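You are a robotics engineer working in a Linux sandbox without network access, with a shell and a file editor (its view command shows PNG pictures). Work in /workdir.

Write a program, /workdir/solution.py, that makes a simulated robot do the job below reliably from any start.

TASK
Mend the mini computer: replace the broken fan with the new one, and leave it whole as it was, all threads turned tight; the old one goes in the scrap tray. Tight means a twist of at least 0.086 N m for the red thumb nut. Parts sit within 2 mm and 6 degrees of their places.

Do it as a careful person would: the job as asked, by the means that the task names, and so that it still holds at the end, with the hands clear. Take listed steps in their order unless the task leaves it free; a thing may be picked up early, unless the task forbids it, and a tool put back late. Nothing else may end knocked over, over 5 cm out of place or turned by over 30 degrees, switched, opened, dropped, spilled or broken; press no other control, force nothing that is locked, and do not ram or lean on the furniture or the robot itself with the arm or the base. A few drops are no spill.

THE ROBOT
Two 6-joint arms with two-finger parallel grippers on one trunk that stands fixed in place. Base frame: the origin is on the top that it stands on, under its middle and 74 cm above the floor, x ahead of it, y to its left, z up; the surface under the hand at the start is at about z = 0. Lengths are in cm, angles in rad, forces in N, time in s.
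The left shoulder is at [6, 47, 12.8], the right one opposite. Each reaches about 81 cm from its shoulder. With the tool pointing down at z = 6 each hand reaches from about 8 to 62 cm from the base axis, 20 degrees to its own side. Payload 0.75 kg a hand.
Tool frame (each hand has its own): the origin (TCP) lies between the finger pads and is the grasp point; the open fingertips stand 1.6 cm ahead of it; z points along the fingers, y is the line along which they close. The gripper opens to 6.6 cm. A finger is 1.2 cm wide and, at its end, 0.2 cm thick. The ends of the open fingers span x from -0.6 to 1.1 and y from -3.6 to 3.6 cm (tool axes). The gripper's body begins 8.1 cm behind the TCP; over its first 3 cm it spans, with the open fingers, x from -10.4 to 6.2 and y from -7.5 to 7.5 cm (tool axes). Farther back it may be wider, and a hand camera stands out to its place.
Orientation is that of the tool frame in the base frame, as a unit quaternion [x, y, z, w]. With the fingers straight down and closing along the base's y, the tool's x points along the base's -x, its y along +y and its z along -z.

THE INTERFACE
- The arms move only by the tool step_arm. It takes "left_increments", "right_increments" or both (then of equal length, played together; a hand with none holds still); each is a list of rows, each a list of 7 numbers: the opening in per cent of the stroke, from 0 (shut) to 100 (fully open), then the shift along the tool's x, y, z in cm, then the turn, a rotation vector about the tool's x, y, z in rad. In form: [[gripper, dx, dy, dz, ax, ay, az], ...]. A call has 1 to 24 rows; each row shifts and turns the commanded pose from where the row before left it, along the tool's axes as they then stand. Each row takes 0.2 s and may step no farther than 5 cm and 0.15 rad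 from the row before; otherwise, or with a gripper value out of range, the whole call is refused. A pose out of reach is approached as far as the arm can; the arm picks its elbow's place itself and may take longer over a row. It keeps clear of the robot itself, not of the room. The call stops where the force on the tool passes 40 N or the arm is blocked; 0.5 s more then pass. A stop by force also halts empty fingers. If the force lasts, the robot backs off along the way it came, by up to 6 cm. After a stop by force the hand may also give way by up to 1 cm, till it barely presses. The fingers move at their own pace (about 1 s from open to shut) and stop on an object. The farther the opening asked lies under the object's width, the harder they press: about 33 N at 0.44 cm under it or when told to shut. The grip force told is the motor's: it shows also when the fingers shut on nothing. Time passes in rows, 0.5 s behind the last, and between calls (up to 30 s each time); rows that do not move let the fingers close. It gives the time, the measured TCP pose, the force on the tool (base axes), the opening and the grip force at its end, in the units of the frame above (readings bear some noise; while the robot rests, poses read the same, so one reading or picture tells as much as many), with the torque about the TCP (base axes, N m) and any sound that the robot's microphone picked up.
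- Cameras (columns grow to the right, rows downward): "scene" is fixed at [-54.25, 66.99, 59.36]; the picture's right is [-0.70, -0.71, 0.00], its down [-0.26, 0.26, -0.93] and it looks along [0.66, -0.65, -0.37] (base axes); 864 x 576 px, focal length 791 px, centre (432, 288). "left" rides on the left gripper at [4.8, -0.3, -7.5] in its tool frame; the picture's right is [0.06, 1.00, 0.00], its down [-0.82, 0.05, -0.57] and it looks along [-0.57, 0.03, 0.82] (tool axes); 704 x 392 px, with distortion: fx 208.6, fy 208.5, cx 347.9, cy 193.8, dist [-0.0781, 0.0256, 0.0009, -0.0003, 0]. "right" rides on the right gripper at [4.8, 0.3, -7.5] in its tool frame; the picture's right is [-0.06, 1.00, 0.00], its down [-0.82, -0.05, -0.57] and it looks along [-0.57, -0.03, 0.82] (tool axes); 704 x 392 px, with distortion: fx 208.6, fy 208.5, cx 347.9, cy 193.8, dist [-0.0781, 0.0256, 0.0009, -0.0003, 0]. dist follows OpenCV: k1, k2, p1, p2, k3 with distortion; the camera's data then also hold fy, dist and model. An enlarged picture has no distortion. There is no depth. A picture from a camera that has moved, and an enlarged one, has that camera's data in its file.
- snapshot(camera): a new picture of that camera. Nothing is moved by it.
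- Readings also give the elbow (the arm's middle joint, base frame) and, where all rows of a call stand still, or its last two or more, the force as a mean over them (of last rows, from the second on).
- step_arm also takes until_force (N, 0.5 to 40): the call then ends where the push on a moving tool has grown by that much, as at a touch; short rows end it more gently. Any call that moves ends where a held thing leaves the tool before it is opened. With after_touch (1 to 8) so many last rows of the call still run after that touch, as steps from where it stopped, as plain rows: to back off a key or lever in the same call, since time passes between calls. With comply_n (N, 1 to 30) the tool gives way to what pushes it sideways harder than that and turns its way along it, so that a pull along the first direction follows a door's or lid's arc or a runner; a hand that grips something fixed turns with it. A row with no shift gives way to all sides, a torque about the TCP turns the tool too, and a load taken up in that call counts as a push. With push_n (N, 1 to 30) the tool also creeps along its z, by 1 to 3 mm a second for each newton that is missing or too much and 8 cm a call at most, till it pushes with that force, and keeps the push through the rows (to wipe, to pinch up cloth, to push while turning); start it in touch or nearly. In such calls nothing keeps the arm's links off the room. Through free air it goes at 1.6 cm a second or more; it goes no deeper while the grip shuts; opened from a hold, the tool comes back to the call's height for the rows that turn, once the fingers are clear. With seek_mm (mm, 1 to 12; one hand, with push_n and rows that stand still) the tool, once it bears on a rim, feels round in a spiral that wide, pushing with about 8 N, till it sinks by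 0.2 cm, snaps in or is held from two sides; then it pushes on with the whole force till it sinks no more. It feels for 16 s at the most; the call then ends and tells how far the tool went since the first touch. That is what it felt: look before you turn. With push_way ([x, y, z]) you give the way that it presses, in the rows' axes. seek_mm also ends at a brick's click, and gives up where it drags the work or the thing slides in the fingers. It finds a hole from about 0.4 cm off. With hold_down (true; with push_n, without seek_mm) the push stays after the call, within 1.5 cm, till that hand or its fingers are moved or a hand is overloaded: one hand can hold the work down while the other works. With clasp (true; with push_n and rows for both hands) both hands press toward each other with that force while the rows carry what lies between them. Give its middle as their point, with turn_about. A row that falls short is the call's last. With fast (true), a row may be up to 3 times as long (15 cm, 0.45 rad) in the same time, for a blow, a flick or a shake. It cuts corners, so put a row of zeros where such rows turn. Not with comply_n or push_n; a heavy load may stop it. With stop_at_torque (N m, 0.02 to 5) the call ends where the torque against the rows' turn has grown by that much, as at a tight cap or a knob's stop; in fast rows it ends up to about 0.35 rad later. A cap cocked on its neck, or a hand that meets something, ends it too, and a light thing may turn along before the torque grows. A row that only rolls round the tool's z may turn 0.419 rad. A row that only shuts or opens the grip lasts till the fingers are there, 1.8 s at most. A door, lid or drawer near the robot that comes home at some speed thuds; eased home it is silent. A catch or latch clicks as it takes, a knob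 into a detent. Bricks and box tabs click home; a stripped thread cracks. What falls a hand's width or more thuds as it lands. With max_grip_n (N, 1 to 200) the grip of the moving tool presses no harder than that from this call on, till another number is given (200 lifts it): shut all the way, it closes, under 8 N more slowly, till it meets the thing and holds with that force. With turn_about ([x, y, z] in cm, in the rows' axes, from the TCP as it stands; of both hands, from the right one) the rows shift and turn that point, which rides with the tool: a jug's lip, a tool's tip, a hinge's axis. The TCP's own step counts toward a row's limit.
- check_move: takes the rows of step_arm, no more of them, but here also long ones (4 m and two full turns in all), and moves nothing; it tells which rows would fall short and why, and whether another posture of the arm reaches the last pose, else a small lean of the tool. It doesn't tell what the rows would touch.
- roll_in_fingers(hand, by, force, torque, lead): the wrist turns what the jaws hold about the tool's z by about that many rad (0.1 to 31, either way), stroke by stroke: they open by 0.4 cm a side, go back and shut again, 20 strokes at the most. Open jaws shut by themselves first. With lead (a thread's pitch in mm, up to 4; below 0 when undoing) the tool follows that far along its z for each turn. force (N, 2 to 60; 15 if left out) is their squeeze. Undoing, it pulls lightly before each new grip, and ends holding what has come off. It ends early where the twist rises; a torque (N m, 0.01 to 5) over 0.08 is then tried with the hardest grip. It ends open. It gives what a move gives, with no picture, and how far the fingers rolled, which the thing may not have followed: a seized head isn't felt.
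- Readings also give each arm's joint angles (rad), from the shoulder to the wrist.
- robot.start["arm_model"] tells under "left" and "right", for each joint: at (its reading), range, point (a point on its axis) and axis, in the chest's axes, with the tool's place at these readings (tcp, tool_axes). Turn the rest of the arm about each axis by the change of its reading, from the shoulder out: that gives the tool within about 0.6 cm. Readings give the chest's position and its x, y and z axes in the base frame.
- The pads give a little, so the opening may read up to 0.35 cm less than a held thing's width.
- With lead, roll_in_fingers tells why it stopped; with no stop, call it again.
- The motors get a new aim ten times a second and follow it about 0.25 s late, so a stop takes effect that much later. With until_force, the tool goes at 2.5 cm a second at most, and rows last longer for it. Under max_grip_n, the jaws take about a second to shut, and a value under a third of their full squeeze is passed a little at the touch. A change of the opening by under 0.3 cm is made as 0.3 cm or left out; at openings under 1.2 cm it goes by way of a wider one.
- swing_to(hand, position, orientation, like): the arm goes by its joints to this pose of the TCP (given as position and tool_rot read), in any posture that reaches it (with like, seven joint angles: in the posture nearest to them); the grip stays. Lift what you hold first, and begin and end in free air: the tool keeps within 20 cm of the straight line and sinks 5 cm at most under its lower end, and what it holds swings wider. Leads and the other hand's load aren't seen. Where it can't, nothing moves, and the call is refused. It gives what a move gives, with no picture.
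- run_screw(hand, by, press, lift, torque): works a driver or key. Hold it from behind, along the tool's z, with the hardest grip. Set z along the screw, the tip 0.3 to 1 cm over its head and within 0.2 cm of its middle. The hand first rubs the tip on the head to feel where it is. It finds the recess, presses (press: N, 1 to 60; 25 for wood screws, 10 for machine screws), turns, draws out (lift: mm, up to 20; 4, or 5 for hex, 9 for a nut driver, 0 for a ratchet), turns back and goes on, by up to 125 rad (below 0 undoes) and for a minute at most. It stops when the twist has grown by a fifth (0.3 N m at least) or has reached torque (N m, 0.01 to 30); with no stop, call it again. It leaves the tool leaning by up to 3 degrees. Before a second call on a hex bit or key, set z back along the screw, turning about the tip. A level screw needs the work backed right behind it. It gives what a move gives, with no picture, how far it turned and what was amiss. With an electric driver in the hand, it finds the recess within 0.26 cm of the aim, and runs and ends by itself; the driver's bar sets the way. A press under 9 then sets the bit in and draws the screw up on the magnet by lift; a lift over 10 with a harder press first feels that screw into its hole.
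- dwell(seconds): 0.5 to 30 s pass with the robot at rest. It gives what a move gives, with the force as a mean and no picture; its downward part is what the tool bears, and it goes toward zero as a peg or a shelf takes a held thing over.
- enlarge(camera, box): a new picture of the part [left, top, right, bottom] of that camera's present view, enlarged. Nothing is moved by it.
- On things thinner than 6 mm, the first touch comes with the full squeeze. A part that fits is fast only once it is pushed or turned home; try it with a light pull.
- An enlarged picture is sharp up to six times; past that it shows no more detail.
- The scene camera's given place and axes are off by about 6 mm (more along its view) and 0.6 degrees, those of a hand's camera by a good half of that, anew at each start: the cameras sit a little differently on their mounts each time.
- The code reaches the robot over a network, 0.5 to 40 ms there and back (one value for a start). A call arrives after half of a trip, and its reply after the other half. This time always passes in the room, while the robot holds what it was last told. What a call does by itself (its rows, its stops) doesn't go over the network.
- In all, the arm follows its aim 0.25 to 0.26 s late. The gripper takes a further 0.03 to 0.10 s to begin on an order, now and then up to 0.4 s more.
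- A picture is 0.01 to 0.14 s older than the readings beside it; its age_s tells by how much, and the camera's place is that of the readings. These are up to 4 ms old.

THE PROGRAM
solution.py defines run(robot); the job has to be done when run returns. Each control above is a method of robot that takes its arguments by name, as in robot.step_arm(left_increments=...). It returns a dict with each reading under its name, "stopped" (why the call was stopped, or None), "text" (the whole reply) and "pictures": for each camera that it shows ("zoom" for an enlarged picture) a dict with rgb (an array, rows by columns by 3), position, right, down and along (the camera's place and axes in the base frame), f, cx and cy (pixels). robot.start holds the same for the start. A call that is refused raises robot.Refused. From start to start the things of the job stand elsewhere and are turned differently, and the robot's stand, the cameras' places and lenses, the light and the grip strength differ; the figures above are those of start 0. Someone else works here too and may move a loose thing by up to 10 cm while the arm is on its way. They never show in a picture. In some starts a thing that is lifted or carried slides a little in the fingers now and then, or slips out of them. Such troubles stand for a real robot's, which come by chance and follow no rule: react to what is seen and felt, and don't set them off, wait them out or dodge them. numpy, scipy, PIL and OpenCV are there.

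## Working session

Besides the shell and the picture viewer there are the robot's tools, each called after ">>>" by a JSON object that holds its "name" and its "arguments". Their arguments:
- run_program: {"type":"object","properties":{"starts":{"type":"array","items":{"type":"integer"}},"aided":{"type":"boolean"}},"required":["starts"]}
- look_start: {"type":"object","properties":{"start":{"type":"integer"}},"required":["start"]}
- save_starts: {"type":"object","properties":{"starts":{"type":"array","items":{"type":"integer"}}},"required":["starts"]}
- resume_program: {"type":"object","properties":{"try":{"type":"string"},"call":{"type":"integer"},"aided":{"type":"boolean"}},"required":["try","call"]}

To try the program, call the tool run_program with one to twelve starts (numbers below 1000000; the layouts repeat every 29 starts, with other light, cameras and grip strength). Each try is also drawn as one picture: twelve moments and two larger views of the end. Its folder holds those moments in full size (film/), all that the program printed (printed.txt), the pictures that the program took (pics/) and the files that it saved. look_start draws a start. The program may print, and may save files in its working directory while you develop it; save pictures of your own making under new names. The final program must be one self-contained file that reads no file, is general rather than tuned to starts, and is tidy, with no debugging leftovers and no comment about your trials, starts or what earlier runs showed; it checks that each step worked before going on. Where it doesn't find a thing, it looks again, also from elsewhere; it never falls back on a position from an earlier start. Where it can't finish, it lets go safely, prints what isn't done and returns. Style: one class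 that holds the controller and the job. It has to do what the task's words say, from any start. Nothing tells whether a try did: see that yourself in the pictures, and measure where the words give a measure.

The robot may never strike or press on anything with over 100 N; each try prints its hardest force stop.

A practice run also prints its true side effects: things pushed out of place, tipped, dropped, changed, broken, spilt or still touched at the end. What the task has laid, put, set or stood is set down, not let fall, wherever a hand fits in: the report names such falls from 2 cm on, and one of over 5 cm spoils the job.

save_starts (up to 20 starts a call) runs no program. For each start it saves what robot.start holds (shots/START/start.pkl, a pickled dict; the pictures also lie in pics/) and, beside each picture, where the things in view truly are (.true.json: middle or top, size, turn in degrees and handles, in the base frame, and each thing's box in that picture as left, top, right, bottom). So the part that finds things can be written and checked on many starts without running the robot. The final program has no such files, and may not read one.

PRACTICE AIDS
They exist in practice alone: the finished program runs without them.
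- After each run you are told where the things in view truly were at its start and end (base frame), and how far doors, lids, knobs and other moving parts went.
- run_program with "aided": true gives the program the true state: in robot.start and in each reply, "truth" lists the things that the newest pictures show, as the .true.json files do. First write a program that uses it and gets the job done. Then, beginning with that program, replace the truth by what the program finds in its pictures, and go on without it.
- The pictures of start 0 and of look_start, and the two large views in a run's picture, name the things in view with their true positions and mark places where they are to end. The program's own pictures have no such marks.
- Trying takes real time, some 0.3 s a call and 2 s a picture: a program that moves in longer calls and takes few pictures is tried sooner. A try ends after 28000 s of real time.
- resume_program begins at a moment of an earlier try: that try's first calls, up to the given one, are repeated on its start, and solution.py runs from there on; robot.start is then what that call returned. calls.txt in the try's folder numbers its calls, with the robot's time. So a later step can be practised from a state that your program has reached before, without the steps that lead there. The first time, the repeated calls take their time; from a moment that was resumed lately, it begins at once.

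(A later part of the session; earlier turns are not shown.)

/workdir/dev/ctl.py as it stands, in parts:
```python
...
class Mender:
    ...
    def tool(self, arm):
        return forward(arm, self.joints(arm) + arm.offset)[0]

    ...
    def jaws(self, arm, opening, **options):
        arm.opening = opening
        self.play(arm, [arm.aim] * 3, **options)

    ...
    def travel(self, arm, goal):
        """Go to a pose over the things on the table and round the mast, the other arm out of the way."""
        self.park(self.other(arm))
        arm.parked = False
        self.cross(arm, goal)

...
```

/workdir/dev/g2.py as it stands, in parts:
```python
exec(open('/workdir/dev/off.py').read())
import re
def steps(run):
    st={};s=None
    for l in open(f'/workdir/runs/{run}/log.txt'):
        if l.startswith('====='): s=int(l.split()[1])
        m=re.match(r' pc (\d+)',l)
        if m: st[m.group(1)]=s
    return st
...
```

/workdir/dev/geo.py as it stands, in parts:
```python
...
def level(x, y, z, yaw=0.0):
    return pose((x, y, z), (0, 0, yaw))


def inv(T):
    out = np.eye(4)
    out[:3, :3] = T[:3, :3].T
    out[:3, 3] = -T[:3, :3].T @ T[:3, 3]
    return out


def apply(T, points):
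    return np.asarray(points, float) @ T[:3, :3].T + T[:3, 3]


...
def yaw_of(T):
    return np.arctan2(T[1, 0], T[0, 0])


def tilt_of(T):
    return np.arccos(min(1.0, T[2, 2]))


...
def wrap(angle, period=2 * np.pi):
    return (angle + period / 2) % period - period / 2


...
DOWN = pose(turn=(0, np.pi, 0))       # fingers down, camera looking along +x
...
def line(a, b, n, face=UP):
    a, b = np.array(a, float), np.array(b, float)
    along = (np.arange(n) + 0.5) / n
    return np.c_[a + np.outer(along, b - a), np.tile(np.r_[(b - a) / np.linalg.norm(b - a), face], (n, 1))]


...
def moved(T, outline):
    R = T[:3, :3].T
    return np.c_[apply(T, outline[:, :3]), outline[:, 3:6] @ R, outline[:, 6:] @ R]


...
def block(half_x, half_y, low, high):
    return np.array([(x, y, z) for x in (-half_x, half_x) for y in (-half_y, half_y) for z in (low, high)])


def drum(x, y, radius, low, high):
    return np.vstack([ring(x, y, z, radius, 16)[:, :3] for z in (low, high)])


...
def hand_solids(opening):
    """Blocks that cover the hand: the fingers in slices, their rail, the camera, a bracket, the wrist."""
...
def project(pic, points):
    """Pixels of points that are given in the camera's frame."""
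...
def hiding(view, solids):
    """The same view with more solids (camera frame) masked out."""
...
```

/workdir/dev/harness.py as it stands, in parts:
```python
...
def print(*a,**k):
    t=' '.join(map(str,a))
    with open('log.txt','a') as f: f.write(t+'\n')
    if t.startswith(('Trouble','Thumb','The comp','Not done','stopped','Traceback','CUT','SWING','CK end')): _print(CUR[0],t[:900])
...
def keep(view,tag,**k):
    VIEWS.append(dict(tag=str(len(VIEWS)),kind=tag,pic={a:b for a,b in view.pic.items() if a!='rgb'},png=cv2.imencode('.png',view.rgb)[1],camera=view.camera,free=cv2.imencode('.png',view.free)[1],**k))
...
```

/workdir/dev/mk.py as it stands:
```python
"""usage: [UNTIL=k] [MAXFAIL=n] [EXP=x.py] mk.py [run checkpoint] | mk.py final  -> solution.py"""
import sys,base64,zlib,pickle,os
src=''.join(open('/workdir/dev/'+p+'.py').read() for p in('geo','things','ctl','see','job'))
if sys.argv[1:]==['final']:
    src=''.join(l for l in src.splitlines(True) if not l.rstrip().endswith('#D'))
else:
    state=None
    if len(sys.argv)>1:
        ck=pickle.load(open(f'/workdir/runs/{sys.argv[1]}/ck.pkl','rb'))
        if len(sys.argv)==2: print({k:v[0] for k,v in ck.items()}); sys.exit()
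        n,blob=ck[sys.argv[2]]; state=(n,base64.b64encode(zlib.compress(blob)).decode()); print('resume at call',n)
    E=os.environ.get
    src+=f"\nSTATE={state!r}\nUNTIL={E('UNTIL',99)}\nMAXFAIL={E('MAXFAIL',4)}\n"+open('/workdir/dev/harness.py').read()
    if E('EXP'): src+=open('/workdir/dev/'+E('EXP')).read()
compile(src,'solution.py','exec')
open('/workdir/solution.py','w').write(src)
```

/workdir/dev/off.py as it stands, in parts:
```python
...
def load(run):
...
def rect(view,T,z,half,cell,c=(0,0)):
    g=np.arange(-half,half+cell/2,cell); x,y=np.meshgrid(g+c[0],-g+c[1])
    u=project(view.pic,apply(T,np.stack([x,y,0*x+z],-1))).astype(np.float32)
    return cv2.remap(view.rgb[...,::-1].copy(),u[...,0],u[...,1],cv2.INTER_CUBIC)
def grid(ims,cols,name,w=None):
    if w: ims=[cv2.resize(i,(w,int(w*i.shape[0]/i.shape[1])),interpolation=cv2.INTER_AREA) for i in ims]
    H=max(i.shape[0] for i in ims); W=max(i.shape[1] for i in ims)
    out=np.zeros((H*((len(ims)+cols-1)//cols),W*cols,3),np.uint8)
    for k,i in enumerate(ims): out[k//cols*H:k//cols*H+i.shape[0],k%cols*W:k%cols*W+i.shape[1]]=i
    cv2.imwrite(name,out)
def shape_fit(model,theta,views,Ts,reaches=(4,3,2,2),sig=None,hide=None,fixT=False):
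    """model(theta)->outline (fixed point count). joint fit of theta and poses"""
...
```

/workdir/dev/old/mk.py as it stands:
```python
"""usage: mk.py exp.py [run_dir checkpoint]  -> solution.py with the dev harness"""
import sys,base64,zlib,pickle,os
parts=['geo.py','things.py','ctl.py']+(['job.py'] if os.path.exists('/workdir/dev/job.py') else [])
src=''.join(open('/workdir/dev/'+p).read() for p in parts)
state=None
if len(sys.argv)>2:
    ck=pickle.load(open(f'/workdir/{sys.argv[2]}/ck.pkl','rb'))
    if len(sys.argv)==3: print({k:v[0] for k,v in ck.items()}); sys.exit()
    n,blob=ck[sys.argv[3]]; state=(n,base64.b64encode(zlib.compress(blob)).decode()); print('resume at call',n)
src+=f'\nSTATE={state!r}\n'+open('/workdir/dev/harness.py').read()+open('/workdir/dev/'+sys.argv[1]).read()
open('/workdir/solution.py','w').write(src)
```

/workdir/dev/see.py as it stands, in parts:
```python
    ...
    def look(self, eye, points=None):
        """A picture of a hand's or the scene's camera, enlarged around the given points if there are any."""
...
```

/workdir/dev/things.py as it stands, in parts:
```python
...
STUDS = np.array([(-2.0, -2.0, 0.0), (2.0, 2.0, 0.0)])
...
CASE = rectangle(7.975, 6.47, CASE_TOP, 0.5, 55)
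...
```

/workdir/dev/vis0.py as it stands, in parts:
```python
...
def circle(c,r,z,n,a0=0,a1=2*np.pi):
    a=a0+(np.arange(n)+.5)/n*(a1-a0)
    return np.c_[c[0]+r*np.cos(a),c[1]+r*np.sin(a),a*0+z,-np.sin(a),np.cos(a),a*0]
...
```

View /workdir/m1.png

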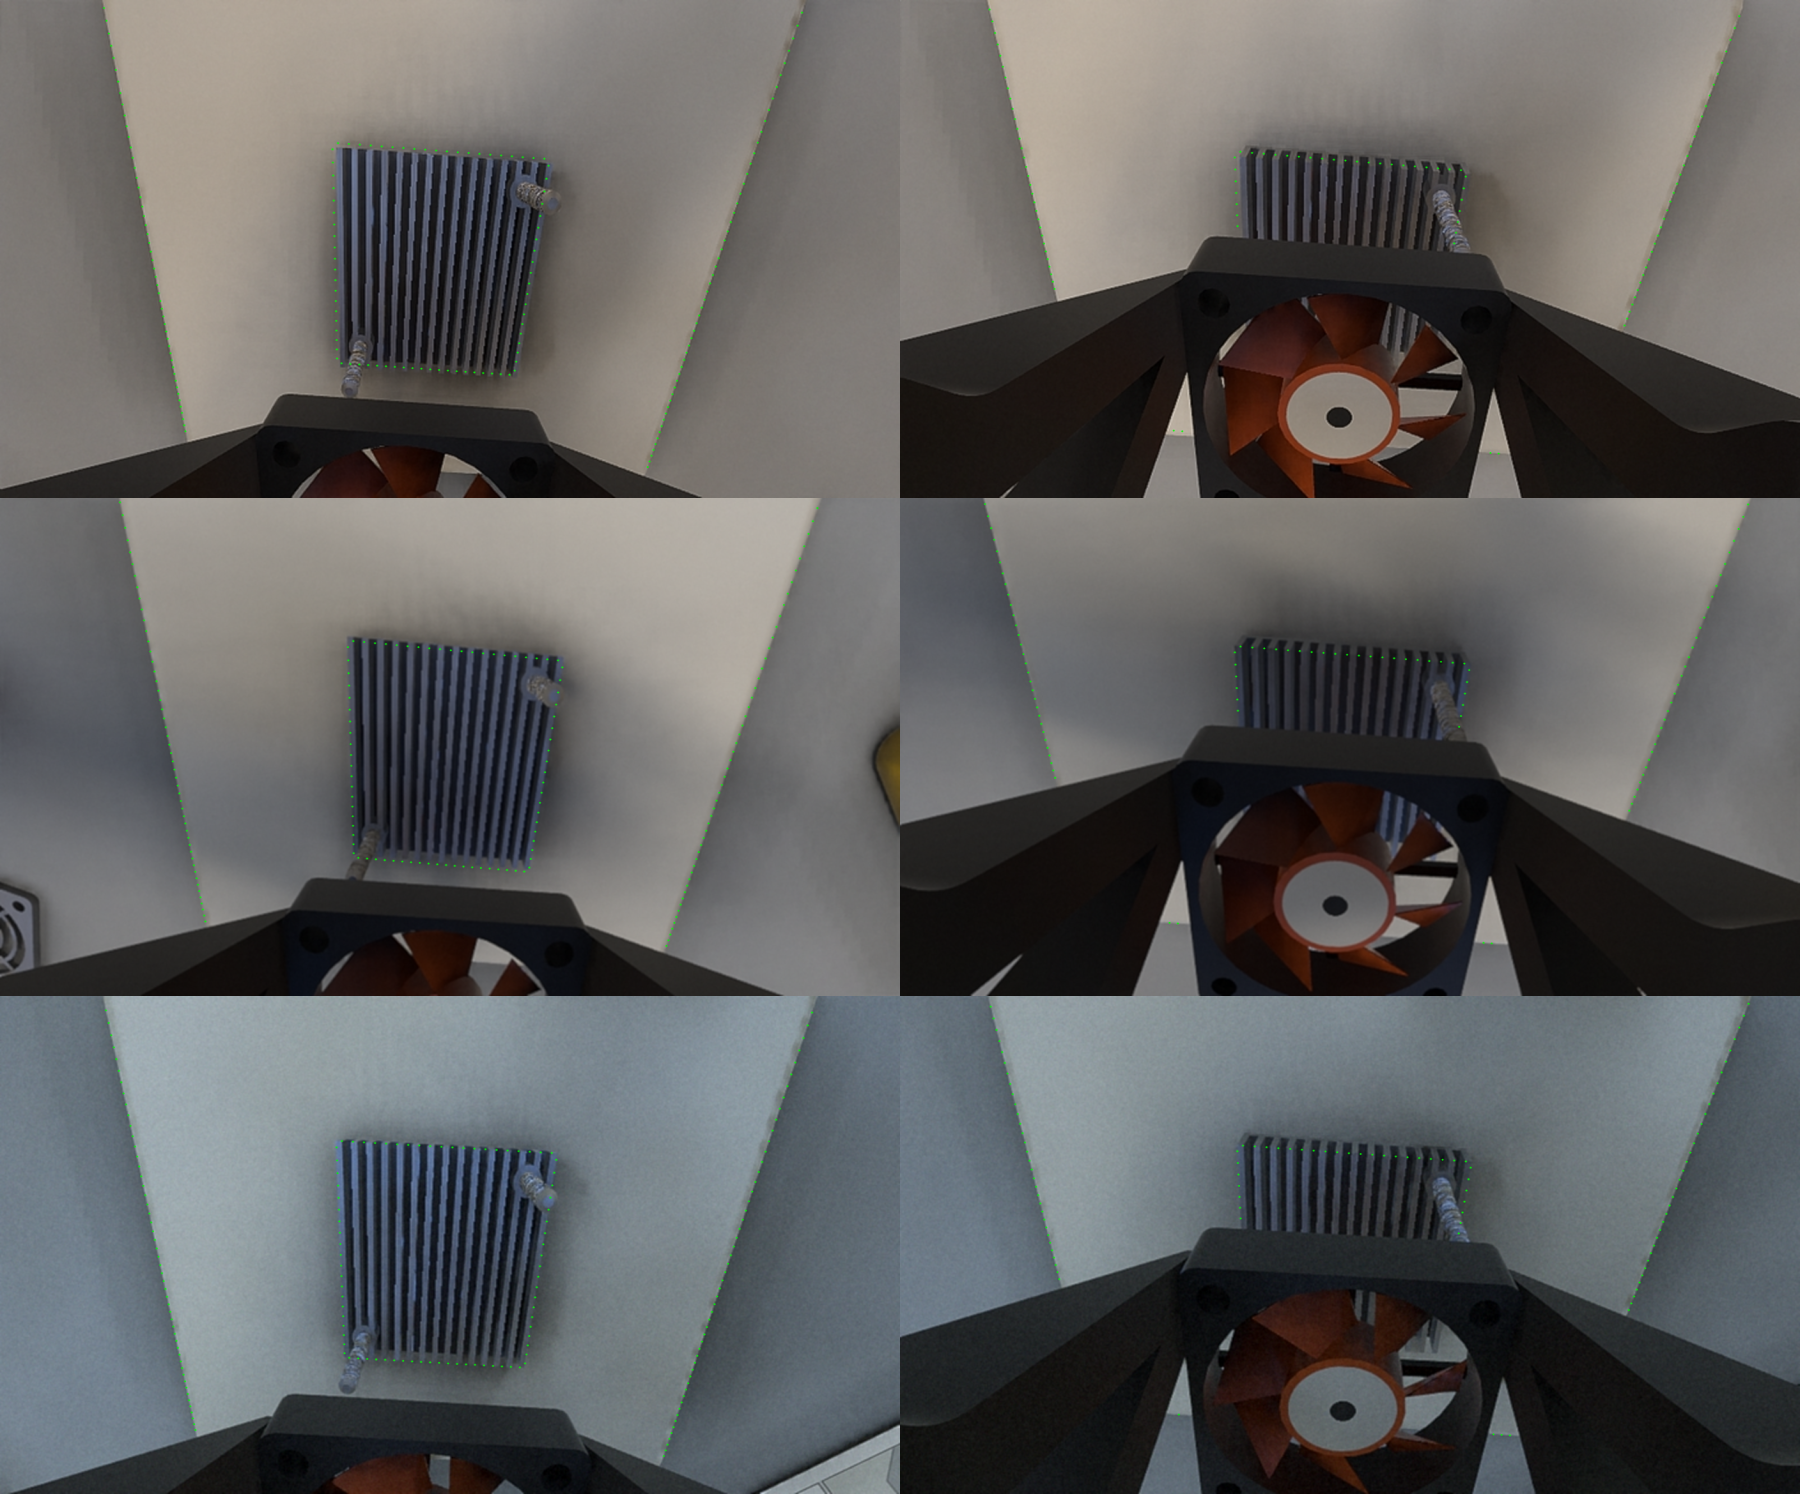

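```bash
cd /workdir; cat > dev/g6.py <<'EOF'
exec(open('/workdir/dev/g2.py').read().split("if __name__")[0])
vs=[]
for run in ('032_start21','032_start8','032_start0','032_start28','032_start14','032_start5','032_start6'):
    V=load(run); st=steps(run)
    vs+=[V[k] for k in [k for k in st if st[k]==7][:2]]
grid([cv2.resize(rect(v,v.T,5.2,3,0.01),None,fx=1,fy=1) for v in vs[:6:2]],3,'/workdir/m1.png')
def model(t):
    span,w,L=t
    return np.vstack([CASE]+[moved(level(x,0,0),o) for x in np.linspace(-span,span,14) for s in (1,-1) for o in (line((s*w,-1.5,5.2),(s*w,1.5,5.2),6),line((-w*.6,s*L,5.2),(w*.6,s*L,5.2),2))])
hide=lambda v,T:hiding(v,[apply(T,drum(x,y,.3,5.2,8.8)) for x,y,_ in STUDS])
th,Ts=shape_fit(model,(2.47,.09,2.58),vs,[v.T for v in vs],(5,4,3,2,2),hide=hide)
for v,T in zip(vs,Ts): print(((apply(inv(v.T)@T,(0,0,8.8))-(0,0,8.8))*10).round(1),(apply(v.camera@T,(0,0,8.8))).round(2),round(tilt_of(v.camera@T)*57.3,2))
EOF
python3 dev/g6.py
```

```text
theta [2.351 0.098 2.567] median px 0.11
[-0.2  1.1  0. ] [21.41  8.75  8.76] 0.26
[0.1 1.1 0.1] [21.5   8.79  8.84] 0.27
[ 0.2 -0.6 -0. ] [32.69  2.06  8.8 ] 0.05
[-0.  -1.2 -0. ] [32.66  2.17  8.79] 0.11
[0.7 0.8 0.1] [19.9   2.89  8.81] 0.66
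[ 0.2 -0.2 -0.1] [19.83  2.88  8.81] 0.25
[ 0.  -0.7 -0. ] [18.02 -2.92  8.79] 0.08
[-0.1 -1.2  0. ] [17.99 -2.99  8.79] 0.02
[-0.3  0.7  0. ] [17.18  7.32  8.81] 0.23
[-0.  -0.6  0.1] [17.12  7.37  8.82] 0.07
[-0.3  0.2 -0. ] [17.07 -3.28  8.83] 0.47
[-0.2 -1.2  0. ] [16.87 -3.1   8.82] 0.43
[-0.7 -0.1 -0. ] [34.64 -0.67  8.79] 0.45
[-0.2 -1.2  0.1] [34.57 -0.58  8.81] 0.55
```

View /workdir/m1.png

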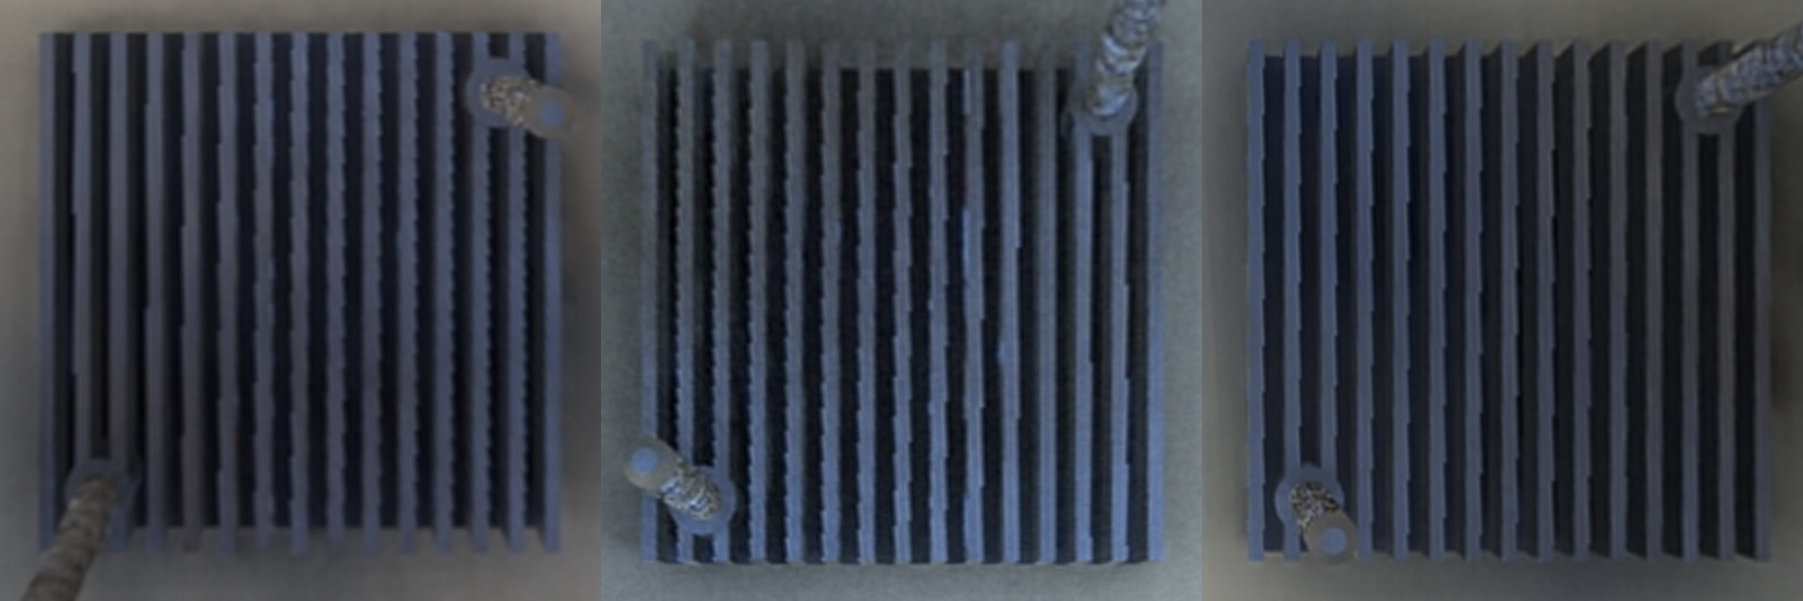

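```bash
cd /workdir; python3 - <<'EOF'
s=open('dev/g6.py').read()
a=s.index('def model'); b=s.index('hide=lambda')
s=s[:a]+'''def model(t):
    span,w,L,F,Z=t
    return np.vstack([CASE]+[moved(level(x,0,0),o) for x in np.linspace(-span,span,15) for s in (1,-1) for o in (line((s*w,-1.5,5.2),(s*w,1.5,5.2),4),line((-w*.6,s*L,5.2),(w*.6,s*L,5.2),2,(0,-s,0)),line((-.18,s*F,Z),(.18,s*F,Z),2,(0,s,0)))])
'''+s[b:].replace('(2.47,.09,2.58)','(2.52,.08,2.6,2.6,4.0)').replace('hide=hide)','hide=hide,sig=(.3,.3,.3,.3,.001))')
open('dev/g6.py','w').write(s)
EOF
python3 dev/g6.py
```

```text
theta [2.531 0.083 2.603 2.522 4.   ] median px 0.1
[-0.2  0.7  0. ] [21.37  8.74  8.76] 0.24
[ 0.1 -0.1 -0. ] [21.38  8.75  8.84] 0.09
[ 0.2 -0.1 -0. ] [32.73  2.02  8.8 ] 0.05
[-0.1  0.3 -0. ] [32.76  2.07  8.79] 0.15
[0.7 0.  0. ] [19.85  2.83  8.81] 0.16
[ 0.2 -0.  -0. ] [19.84  2.9   8.81] 0.14
[-0.  -0.1 -0. ] [18.07 -2.88  8.79] 0.06
[-0.1  0.2 -0. ] [18.11 -2.91  8.78] 0.14
[-0.3  0.7  0. ] [17.17  7.32  8.81] 0.22
[-0.1  0.1 -0. ] [17.17  7.33  8.81] 0.18
[-0.3  0.7 -0. ] [17.12 -3.31  8.83] 0.49
[-0.1 -0.1  0. ] [16.96 -3.15  8.81] 0.42
[-0.7  0.4 -0. ] [34.68 -0.67  8.79] 0.44
[-0.2 -0.4  0. ] [34.66 -0.58  8.8 ] 0.51
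```

```bash
cd /workdir; sed -i 's/(2.52,.08,2.6,2.6,4.0)/(2.52,.08,2.6,2.6,4.3)/; s/sig=(.3,.3,.3,.3,.001)/sig=(.3,.3,.3,.3,.3)/' dev/g6.py; python3 dev/g6.py; python3 dev/s2.py 032_start0 | head -70 | cut -c1-170
```

```text
theta [2.531 0.083 2.602 2.587 4.274] median px 0.1
[-0.2  0.7  0. ] [21.37  8.74  8.76] 0.24
[ 0.1 -0.1 -0. ] [21.38  8.75  8.84] 0.1
[ 0.2 -0.1 -0. ] [32.73  2.02  8.8 ] 0.05
[-0.1  0.2 -0. ] [32.75  2.08  8.79] 0.13
[0.7 0.  0. ] [19.85  2.83  8.81] 0.16
[ 0.2 -0.  -0. ] [19.84  2.9   8.81] 0.14
[-0.  -0.1 -0. ] [18.07 -2.88  8.79] 0.06
[-0.1  0.1 -0. ] [18.1  -2.92  8.78] 0.12
[-0.3  0.7  0. ] [17.18  7.32  8.81] 0.22
[-0.1  0.2 -0. ] [17.18  7.32  8.81] 0.21
[-0.3  0.6 -0. ] [17.11 -3.31  8.83] 0.49
[-0.1 -0.1  0. ] [16.96 -3.15  8.81] 0.43
[-0.7  0.4 -0. ] [34.68 -0.67  8.79] 0.44
[-0.2 -0.3  0. ] [34.66 -0.58  8.8 ] 0.5
#### 032_start0
 st4  6.7+0.7/3 6.8+0.9/9 >hold
 st4  6.9+1.0/3 7.0+1.1/10 7.1+1.2/12 7.5+1.7/12 7.7+1.8/13 8.2+1.7/12 9.4+1.6/6 
 st5  5.2+0.5/4 5.3+0.7/20 5.4+0.9/22 5.7+1.0/24 6.0+1.7/24 6.5+1.4/24 6.8+0.9/24<By1> 7.2+1.5/25 7.7+1.5/24 8.1+1.5/23 10.6+1.9/7 
 st7  8.5+1.7/3 8.3+1.6/12 8.1+1.5/13 7.8+1.5/13 7.4+1.5/13 7.1+2.1/14 6.7+4.4/14<By3> 6.4+4.5/16<By3> !cocked
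 st7  7.0-1.4/4 6.8-1.5/12 6.4-1.6/12 5.9-1.5/11 5.3-0.5/10 
 st8  8.8-1.6/3 8.6-1.4/12 8.3-1.5/12 8.2-5.4/12<Ax5> !cocked
 st8  8.2+1.7/3 7.7+2.9/10<By2> 7.5+1.3/11 7.2+0.8/12 6.7+0.1/12 
```

```bash
cd /workdir; cat > dev/g7.py <<'EOF'
exec(open('/workdir/dev/off.py').read())
import json,re,glob
ims=[]
for n in (0,5,6,8,12,14,21,28):
    run=f'032_start{n}'; V=load(run)
    th={t['name']:t for f in glob.glob(f'/workdir/shots/{n}/pics/*.true.json') for t in json.load(open(f))['things']}
    s=None;ks=[]
    for l in open(f'/workdir/runs/{run}/log.txt'):
        if l.startswith('====='): s=int(l.split()[1])
        m=re.match(r' loose (\d+) (\S+)',l)
        if m and s==7 and float(m.group(2))>.6: ks.append(m.group(1))
    v=V[ks[0]]; y=np.radians(th['new fan']['yaw']); d=wrap(y-yaw_of(v.camera@v.T)); k=round(d/(np.pi/2))
    im=rect(v,v.T@level(0,0,0,k*np.pi/2),1.5,3,0.014); im=np.clip((im/255.)**.6*255,0,255).astype(np.uint8)
    cv2.putText(im,f'{n} {np.degrees(wrap(d,np.pi/2)):.0f}',(5,25),0,.8,(0,255,255),2); ims.append(im)
grid(ims,4,'/workdir/m1.png')
EOF
python3 dev/g7.py
```

```text
(no output)
```

View /workdir/m1.png

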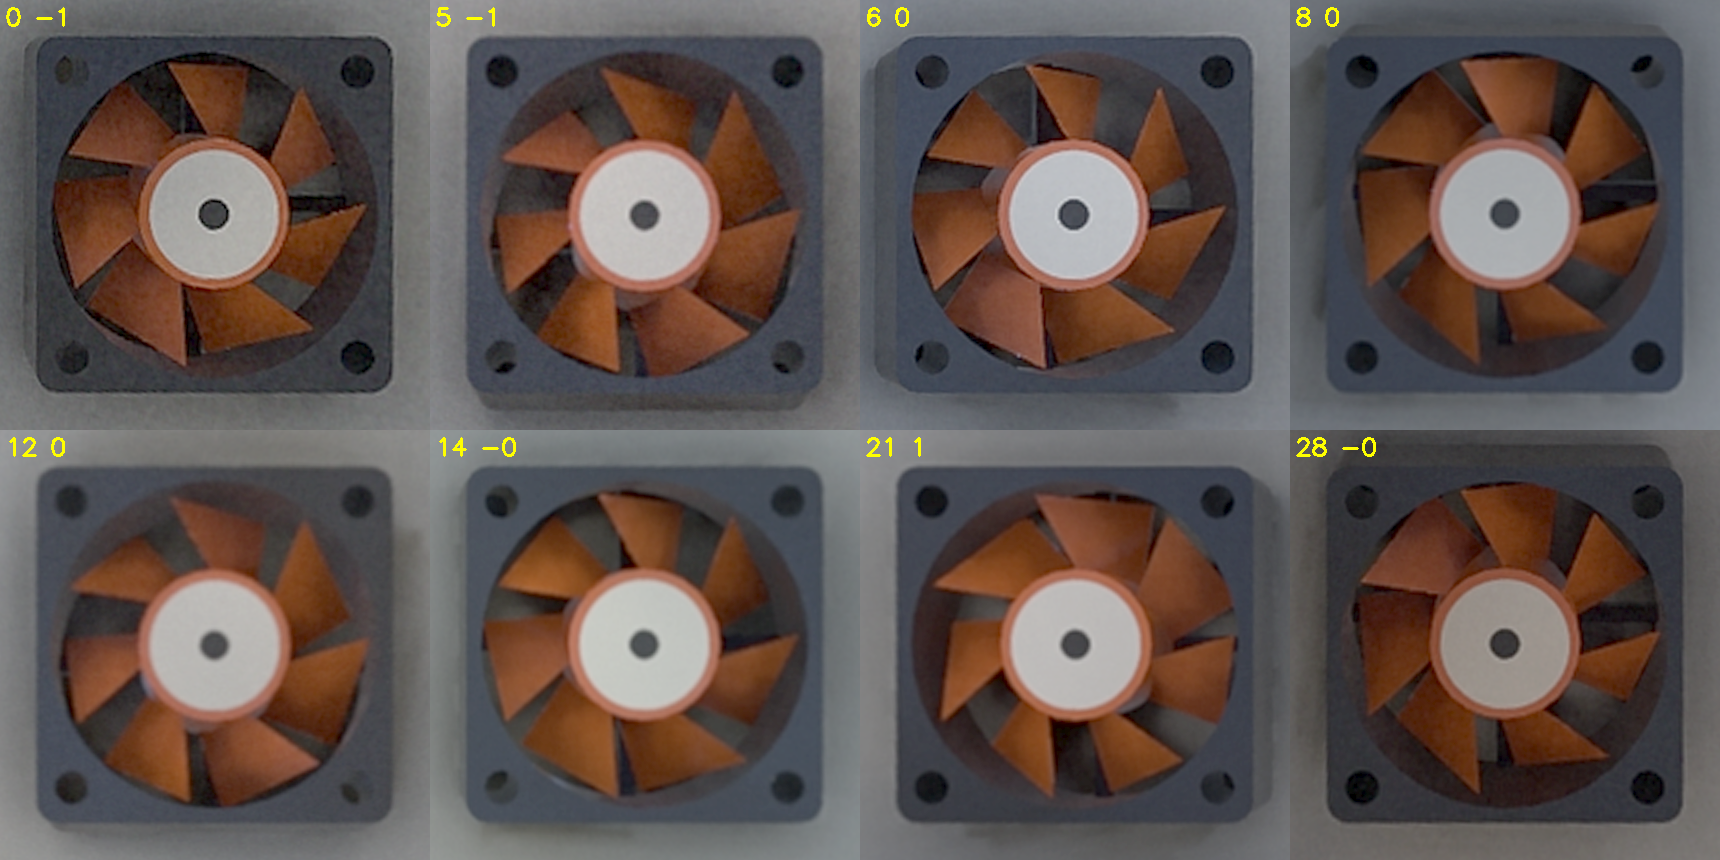

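```bash
cd /workdir
cat > dev/y2.py <<'EOF'
def exp(m):
    arm=m.worker
    for opening,yaws in ((6.6,(-0.78,0.79,-2.35)),(0,(-2.35,-0.78))):
        m.jaws(arm,opening,max_grip_n=8)
        for yaw in yaws:
            m.travel(arm,level(20,8,16,yaw)@DOWN)
            v=m.look(m.scene,apply(m.tool(arm),block(11,11,-24,2)))
            keep(v,'hand',T=inv(v.camera)@m.tool(arm),opening=opening)
    m.travel(m.helper,level(24,-16,16,0.79)@DOWN)
    v=m.look(m.scene,apply(m.tool(m.helper),block(11,11,-24,2)))
    keep(v,'hand',T=inv(v.camera)@m.tool(m.helper),opening=6.6)
EOF
EXP=y2.py python3 dev/mk.py 032_start3 1
```

```text
resume at call 59
```

>>> {"name": "resume_program", "arguments": {"try": "032_start3", "call": 59}}

```text
start 3: the program ran to its end; ended at 141 s after 16 calls; force stops 0; side effects: none; picture: runs/033_start3/film.png
truly, at the start (base frame, cm): mini computer middle [20.2, 8.7, 4.4], turned -21.0 degrees; new fan middle [15.9, -4.9, 0.8], turned 10.0 degrees; dust filter middle [20.2, 8.7, 7.0], turned -21.0 degrees; finger guard middle [20.2, 8.7, 7.5], turned -21.0 degrees; red thumb nut middle [17.6, 7.6, 8.3], turned -21.0 degrees; red thumb nut middle [22.8, 9.8, 8.3], turned -21.0 degrees; broken fan middle [20.2, 8.7, 5.9], turned -21.0 degrees; scrap tray top [37.8, -17.6, 0.4], turned -7.0 degrees; leaflet middle [49.6, 15.5, 13.3], turned -84.0 degrees; scrap tray middle [37.8, -17.6, 1.4], turned -7.0 degrees
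truly, at the end (base frame, cm): mini computer middle [20.2, 8.7, 4.4], turned -21.0 degrees; new fan middle [15.9, -4.9, 0.8], turned 10.0 degrees; dust filter middle [20.2, 8.7, 7.0], turned -21.0 degrees; finger guard middle [20.2, 8.7, 7.5], turned -21.0 degrees; red thumb nut middle [17.6, 7.6, 8.3], turned -21.0 degrees; red thumb nut middle [22.8, 9.8, 8.3], turned -21.0 degrees; broken fan middle [20.2, 8.7, 5.9], turned -21.0 degrees; scrap tray top [37.8, -17.6, 0.4], turned -7.0 degrees; scrap tray middle [37.8, -17.6, 1.4], turned -7.0 degrees; leaflet middle [49.6, 15.5, 13.3], turned -84.0 degrees
0 CK end call 75 t 141.4 real 96
```

```bash
cd /workdir; cat > dev/g8.py <<'EOF'
exec(open('/workdir/dev/off.py').read())
V=load('033_start3'); ims=[]
for k,v in V.items():
    if v.kind!='hand': continue
    im=np.clip((v.rgb[...,::-1]/255.)**.6*255,0,255).astype(np.uint8).copy()
    sol=hand_solids(v.opening)
    for s in sol[:20:4]+sol[20:]:
        u=project(v.pic,apply(v.T,s)).round().astype(int)
        for i in range(8):
            for b in (1,2,4):
                if not i&b: cv2.line(im,tuple(u[i].tolist()),tuple(u[i|b].tolist()),(0,255,0),1,cv2.LINE_AA)
    ims.append(im[:,100:-100])
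grid(ims,3,'/workdir/m1.png')
EOF
python3 dev/g8.py
```

```text
(no output)
```

View /workdir/m1.png

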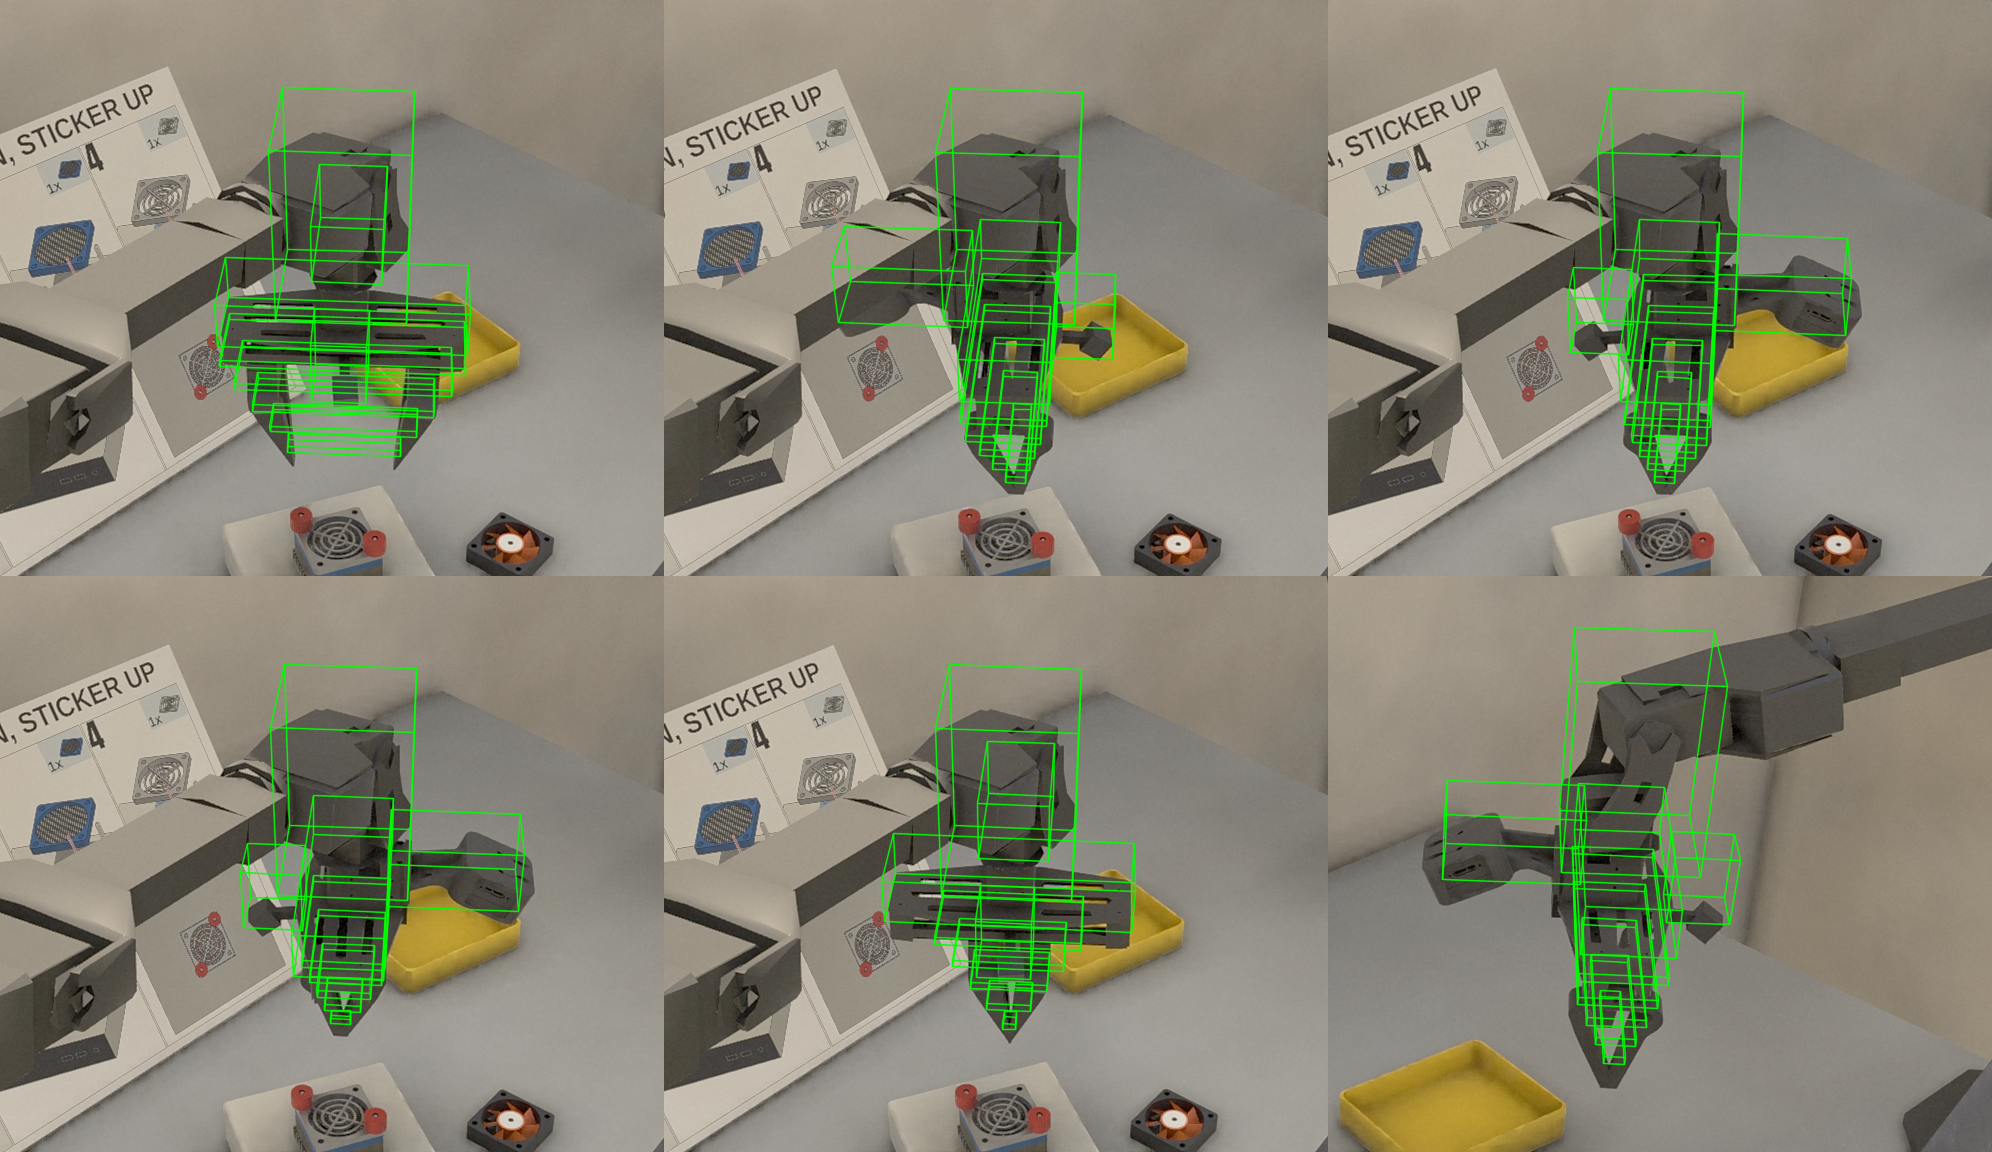

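```bash
cd /workdir; grep -h "scene" runs/032_start3/log.txt | head; cat > dev/g9.py <<'EOF'
exec(open('/workdir/dev/off.py').read())
V=[v for v in load('033_start3').values() if v.kind=='hand']; ims=[]
S=36
for v,plane in ((V[3],'x'),(V[5],'x'),(V[4],'y')):
    a,z=np.meshgrid(np.arange(-13,9,1/S),np.arange(-20,4,1/S))
    P=np.stack([a,0*a,z] if plane=='x' else [0*a,a,z],-1)
    u=project(v.pic,apply(v.T,P)).astype(np.float32)
    im=cv2.remap(np.clip((v.rgb[...,::-1]/255.)**.5*255,0,255).astype(np.uint8),u[...,0],u[...,1],cv2.INTER_CUBIC)
    for x in range(-12,9,2):
        for zz in range(-18,4,2): cv2.circle(im,((x+13)*S,(zz+20)*S),3 if x and zz else 5,(0,255,0) if x and zz else (0,0,255),-1)
    ims.append(im)
grid(ims,3,'/workdir/m1.png',660)
EOF
python3 dev/g9.py
```

```text
  scan scene 1 pc [19.1  9.9  0. ] 0.85
  scan scene 18 pc [19.1  9.9  0. ] 0.85
  scene [0.057 0.062 0.004]
  scan scene 20 scrap tray [ 35.688 -15.048   0.   ] 0.81
  scan scene 22 new fan [14.832 -3.3    0.   ] 0.97
```

View /workdir/m1.png

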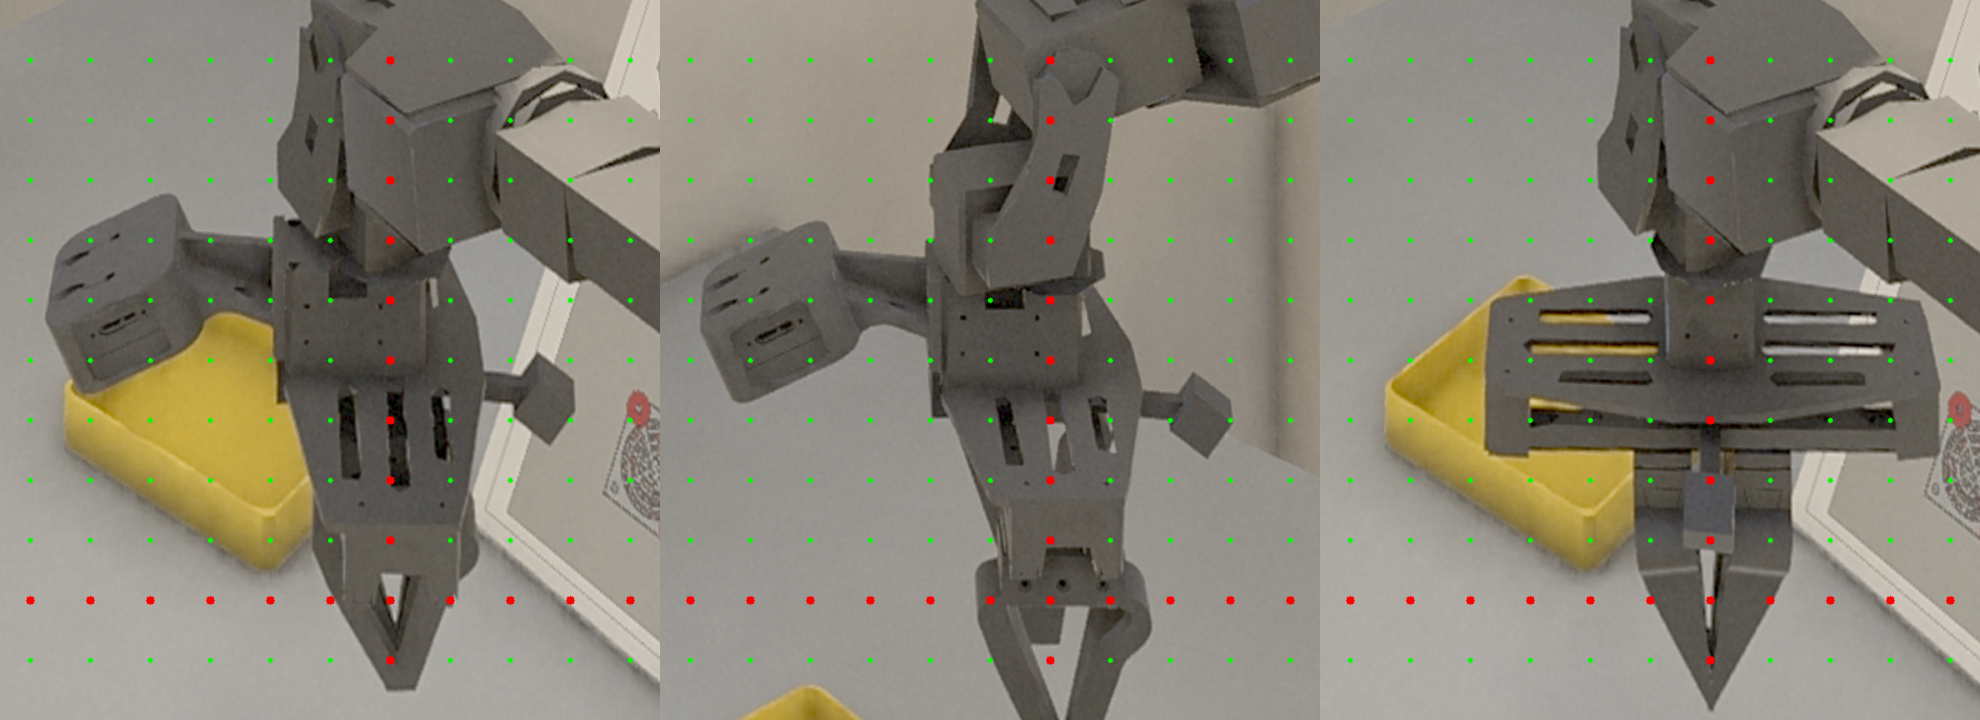

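```bash
cd /workdir; cat > dev/g10.py <<'EOF'
exec(open('/workdir/dev/off.py').read())
V=[v for v in load('033_start3').values() if v.kind=='hand']
def ray(i,plane,px,py):
    a,z=px/30-13,py/30-20
    c=inv(V[i].T)[:3,3]; p=np.array([a,0,z] if plane=='x' else [0,a,z]); return p,(p-c)/np.linalg.norm(p-c)
for i in (3,5,4): print(inv(V[i].T)[:3,3])
def at(r,axis,val): p,d=r; return p+d*(val-p[axis])/d[axis]
print('tip',at(ray(3,'x',402,690),1,0),at(ray(4,'y',1712-1320,710),0,.87))
s=np.sign(inv(V[3].T)[1,3])
for n,p in (('end top L',(324,524)),('end top R',(460,524)),('end low',(345,575)),('leg',(455,600))): print(n,at(ray(3,'x',*p),1,7.5*s))
for n,p in (('near low',(1487-1320,455)),('near top',(1487-1320,382))): print(n,at(ray(4,'y',*p),0,2.4))
print('far top',at(ray(4,'y',1490-1320,298),0,-2.4))
for n,p in (('br low',(85,392)),('br out',(47,310))): print(n,at(ray(3,'x',*p),1,2.1*s))
print('br top',at(ray(3,'x',172,195),1,-2.1*s))
EOF
python3 dev/g10.py
```

```text
[ -3.85  -65.282 -55.261]
[ -8.342  85.7   -54.542]
[ 65.222  -4.157 -55.316]
tip [0.4 0.  3. ] [0.87 0.01 2.88]
end top L [-2.39  -7.5   -8.591]
end top R [ 1.623 -7.5   -8.591]
end low [-1.77  -7.5   -7.086]
leg [ 1.475 -7.5   -6.349]
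near low [ 2.4   -7.313 -6.691]
near top [ 2.4   -7.313 -9.035]
far top [-2.4   -7.45  -8.402]
br low [-9.963 -2.1   -8.488]
br out [-11.189  -2.1   -11.133]
br top [ -7.377   2.1   -12.157]
```

```bash
cd /workdir; cat dev/p2.py; grep -h "plan" runs/032_*/log.txt | cut -c1-80
```

```text
# offline check of plan_hold etc. on the layouts' truth
__name__='x'
exec(open('/workdir/dev/b5.py').read())
exec(open('/workdir/solution.py').read())
import time
for s in map(int,sys.argv[1:] or range(29)):
    d=layout(s); st=pickle.load(open(f'/workdir/shots/{s}/start.pkl','rb'))
    m=Mender(SimpleNamespace(start=st)); P=lambda n:level(*d[n]['centre'][:2],0,np.radians(d[n]['yaw']))
    m.search=lambda *a:P('mini computer'); m.find_computer(None)
    m.new_fan.pose=P('new fan'); m.tray.pose=P('scrap tray') if 'scrap tray' in d else None
    out=[]
    for th in (*m.nuts,m.guard,m.filter):
        th.place=None; th.pose=m.free_spot(False); out.append(th.pose[:2,3].astype(int).tolist())
    f=m.free_spot(True)
    print(s,m.worker.hand,out,'ferry',f[:2,3],[float(round(m.distance(a,f),1)) for a in m.arms],room(f[:3,3]+(0,0,1),m.obstacles()).round(1),end='')
    print(); continue
    t=time.process_time(); grip,point,bearing=m.plan_hold(m.old_fan); t=time.process_time()-t
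    arm=m.helper; outset=pressing(point,bearing,1); wrist=pose(apply(outset,WRIST))
    q0=inverse(arm,level(*wrist[:2,3],19,m.bearing(arm,wrist))@DOWN,np.array([np.sign(arm.shoulder[1])*0+arm.aim[0],0,1.3,0,1.8,0]))
    q=inverse(arm,outset,np.r_[q0[:3],0,-.8,0]); qs=[q]
    for b in(.8,.6,.4,.2,0): qs.append(inverse(arm,pressing(point,bearing,b),qs[-1]))
    low=min(apply(forward(arm,q0+(q-q0)*k)[0],hand_points(0))[:,2].min() for k in np.linspace(0,1,11))
    print('      ',round(t,1),q0.round(1),qs[0].round(1),qs[-1].round(1),'wrist',wrist[:3,3].round(),'low',low.round(1))
  plan [ 1.2 -4.8  4. ] -0.0 1.62 28.0 0.0 0.62
  plan [ 1.2 -4.8  4. ] -0.0 1.58 28.0 0.0 0.63
  plan [ 1.2 -4.8  4. ] -0.0 1.54 28.0 0.0 0.62
  plan [3.6 3.  4. ] -0.0 0.83 21.6 1.57 0.4
  plan [3.6 3.  4. ] -0.0 0.82 21.6 1.57 0.4
  plan [3.6 3.  4. ] -0.0 0.8 21.6 1.57 0.4
  plan [3.6 3.  4. ] -0.0 0.82 21.6 1.57 0.4
  plan [4.2 3.  4. ] 0.4 1.18 21.0 1.57 0.49
  plan [4.2 3.  4. ] 0.4 1.17 21.0 1.57 0.49
  plan [4.2 3.  4. ] 0.4 1.16 21.0 1.57 0.49
  plan [ 1.8 -4.8  4. ] -0.0 0.95 28.0 0.0 0.73
  plan [ 1.8 -4.8  4. ] 0.4 1.2 28.0 0.0 0.03
  plan [ 1.8 -4.8  4. ] 0.4 1.2 28.0 0.0 0.03
  plan [ 1.8 -4.8  4. ] 0.4 1.18 28.0 0.0 0.03
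  plan [ 1.8 -4.8  4. ] 0.4 1.19 28.0 0.0 0.03
  plan [4.8 0.  4. ] -0.0 1.47 31.7 1.57 1.48
  plan [-4.8  3.   4. ] 0.2 1.02 21.6 3.14 1.38
  plan [-4.2  3.   4. ] 0.2 0.99 21.6 3.14 1.38
  plan [-4.8  3.   4. ] 0.2 1.02 21.6 3.14 1.4
  plan [-4.8  3.   4. ] 0.2 1.02 21.6 3.14 1.41
  plan [-4.8  1.2  4. ] 0.2 0.41 28.4 1.57 0.14
  plan [-1.8  4.8  4. ] 0.4 1.92 28.0 3.14 1.51
  plan [-4.8  1.2  4. ] -0.0 1.43 28.4 1.57 0.73
  plan [-4.8  1.2  4. ] -0.0 1.4 28.4 1.57 0.74
  plan [-4.8  1.2  4. ] -0.0 1.4 28.4 1.57 0.73
  plan [-4.8  1.2  4. ] -0.0 1.41 28.4 1.57 0.73
  plan [-4.8  1.2  4. ] -0.0 1.41 28.4 1.57 0.74
  plan [ 1.8 -4.2  4. ] -0.0 1.34 28.6 0.0 0.87
  plan [ 1.8 -4.2  4. ] -0.0 1.34 28.6 0.0 0.87
  plan [ 4.8 -0.   4. ] 0.4 1.47 31.7 -1.57 0.76
  plan [ 1.8 -4.2  4. ] -0.0 1.33 28.6 0.0 0.86
  plan [ 1.8 -4.2  4. ] -0.0 1.33 28.6 0.0 0.86
  plan [-4.2 -3.6  4. ] -0.0 1.61 34.9 3.14 0.28
  plan [-4.2 -3.6  4. ] -0.0 1.59 34.9 3.14 0.28
  plan [-4.2 -3.6  4. ] -0.0 1.59 34.9 3.14 0.27
  plan [-4.2 -3.6  4. ] -0.0 1.6 34.9 1.57 1.11
  plan [-4.2 -3.6  4. ] -0.0 1.6 34.9 1.57 1.11
  plan [-4.2 -3.6  4. ] -0.0 1.61 34.9 3.14 0.48
  plan [ 2.4 -4.8  4. ] -0.2 1.0 26.7 3.14 1.78
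  plan [ 2.4 -4.8  4. ] -0.2 0.99 26.7 3.14 1.78
  plan [ 2.4 -4.8  4. ] -0.2 1.0 26.7 3.14 1.78
  plan [ 2.4 -4.8  4. ] -0.2 1.0 26.7 3.14 1.78
```

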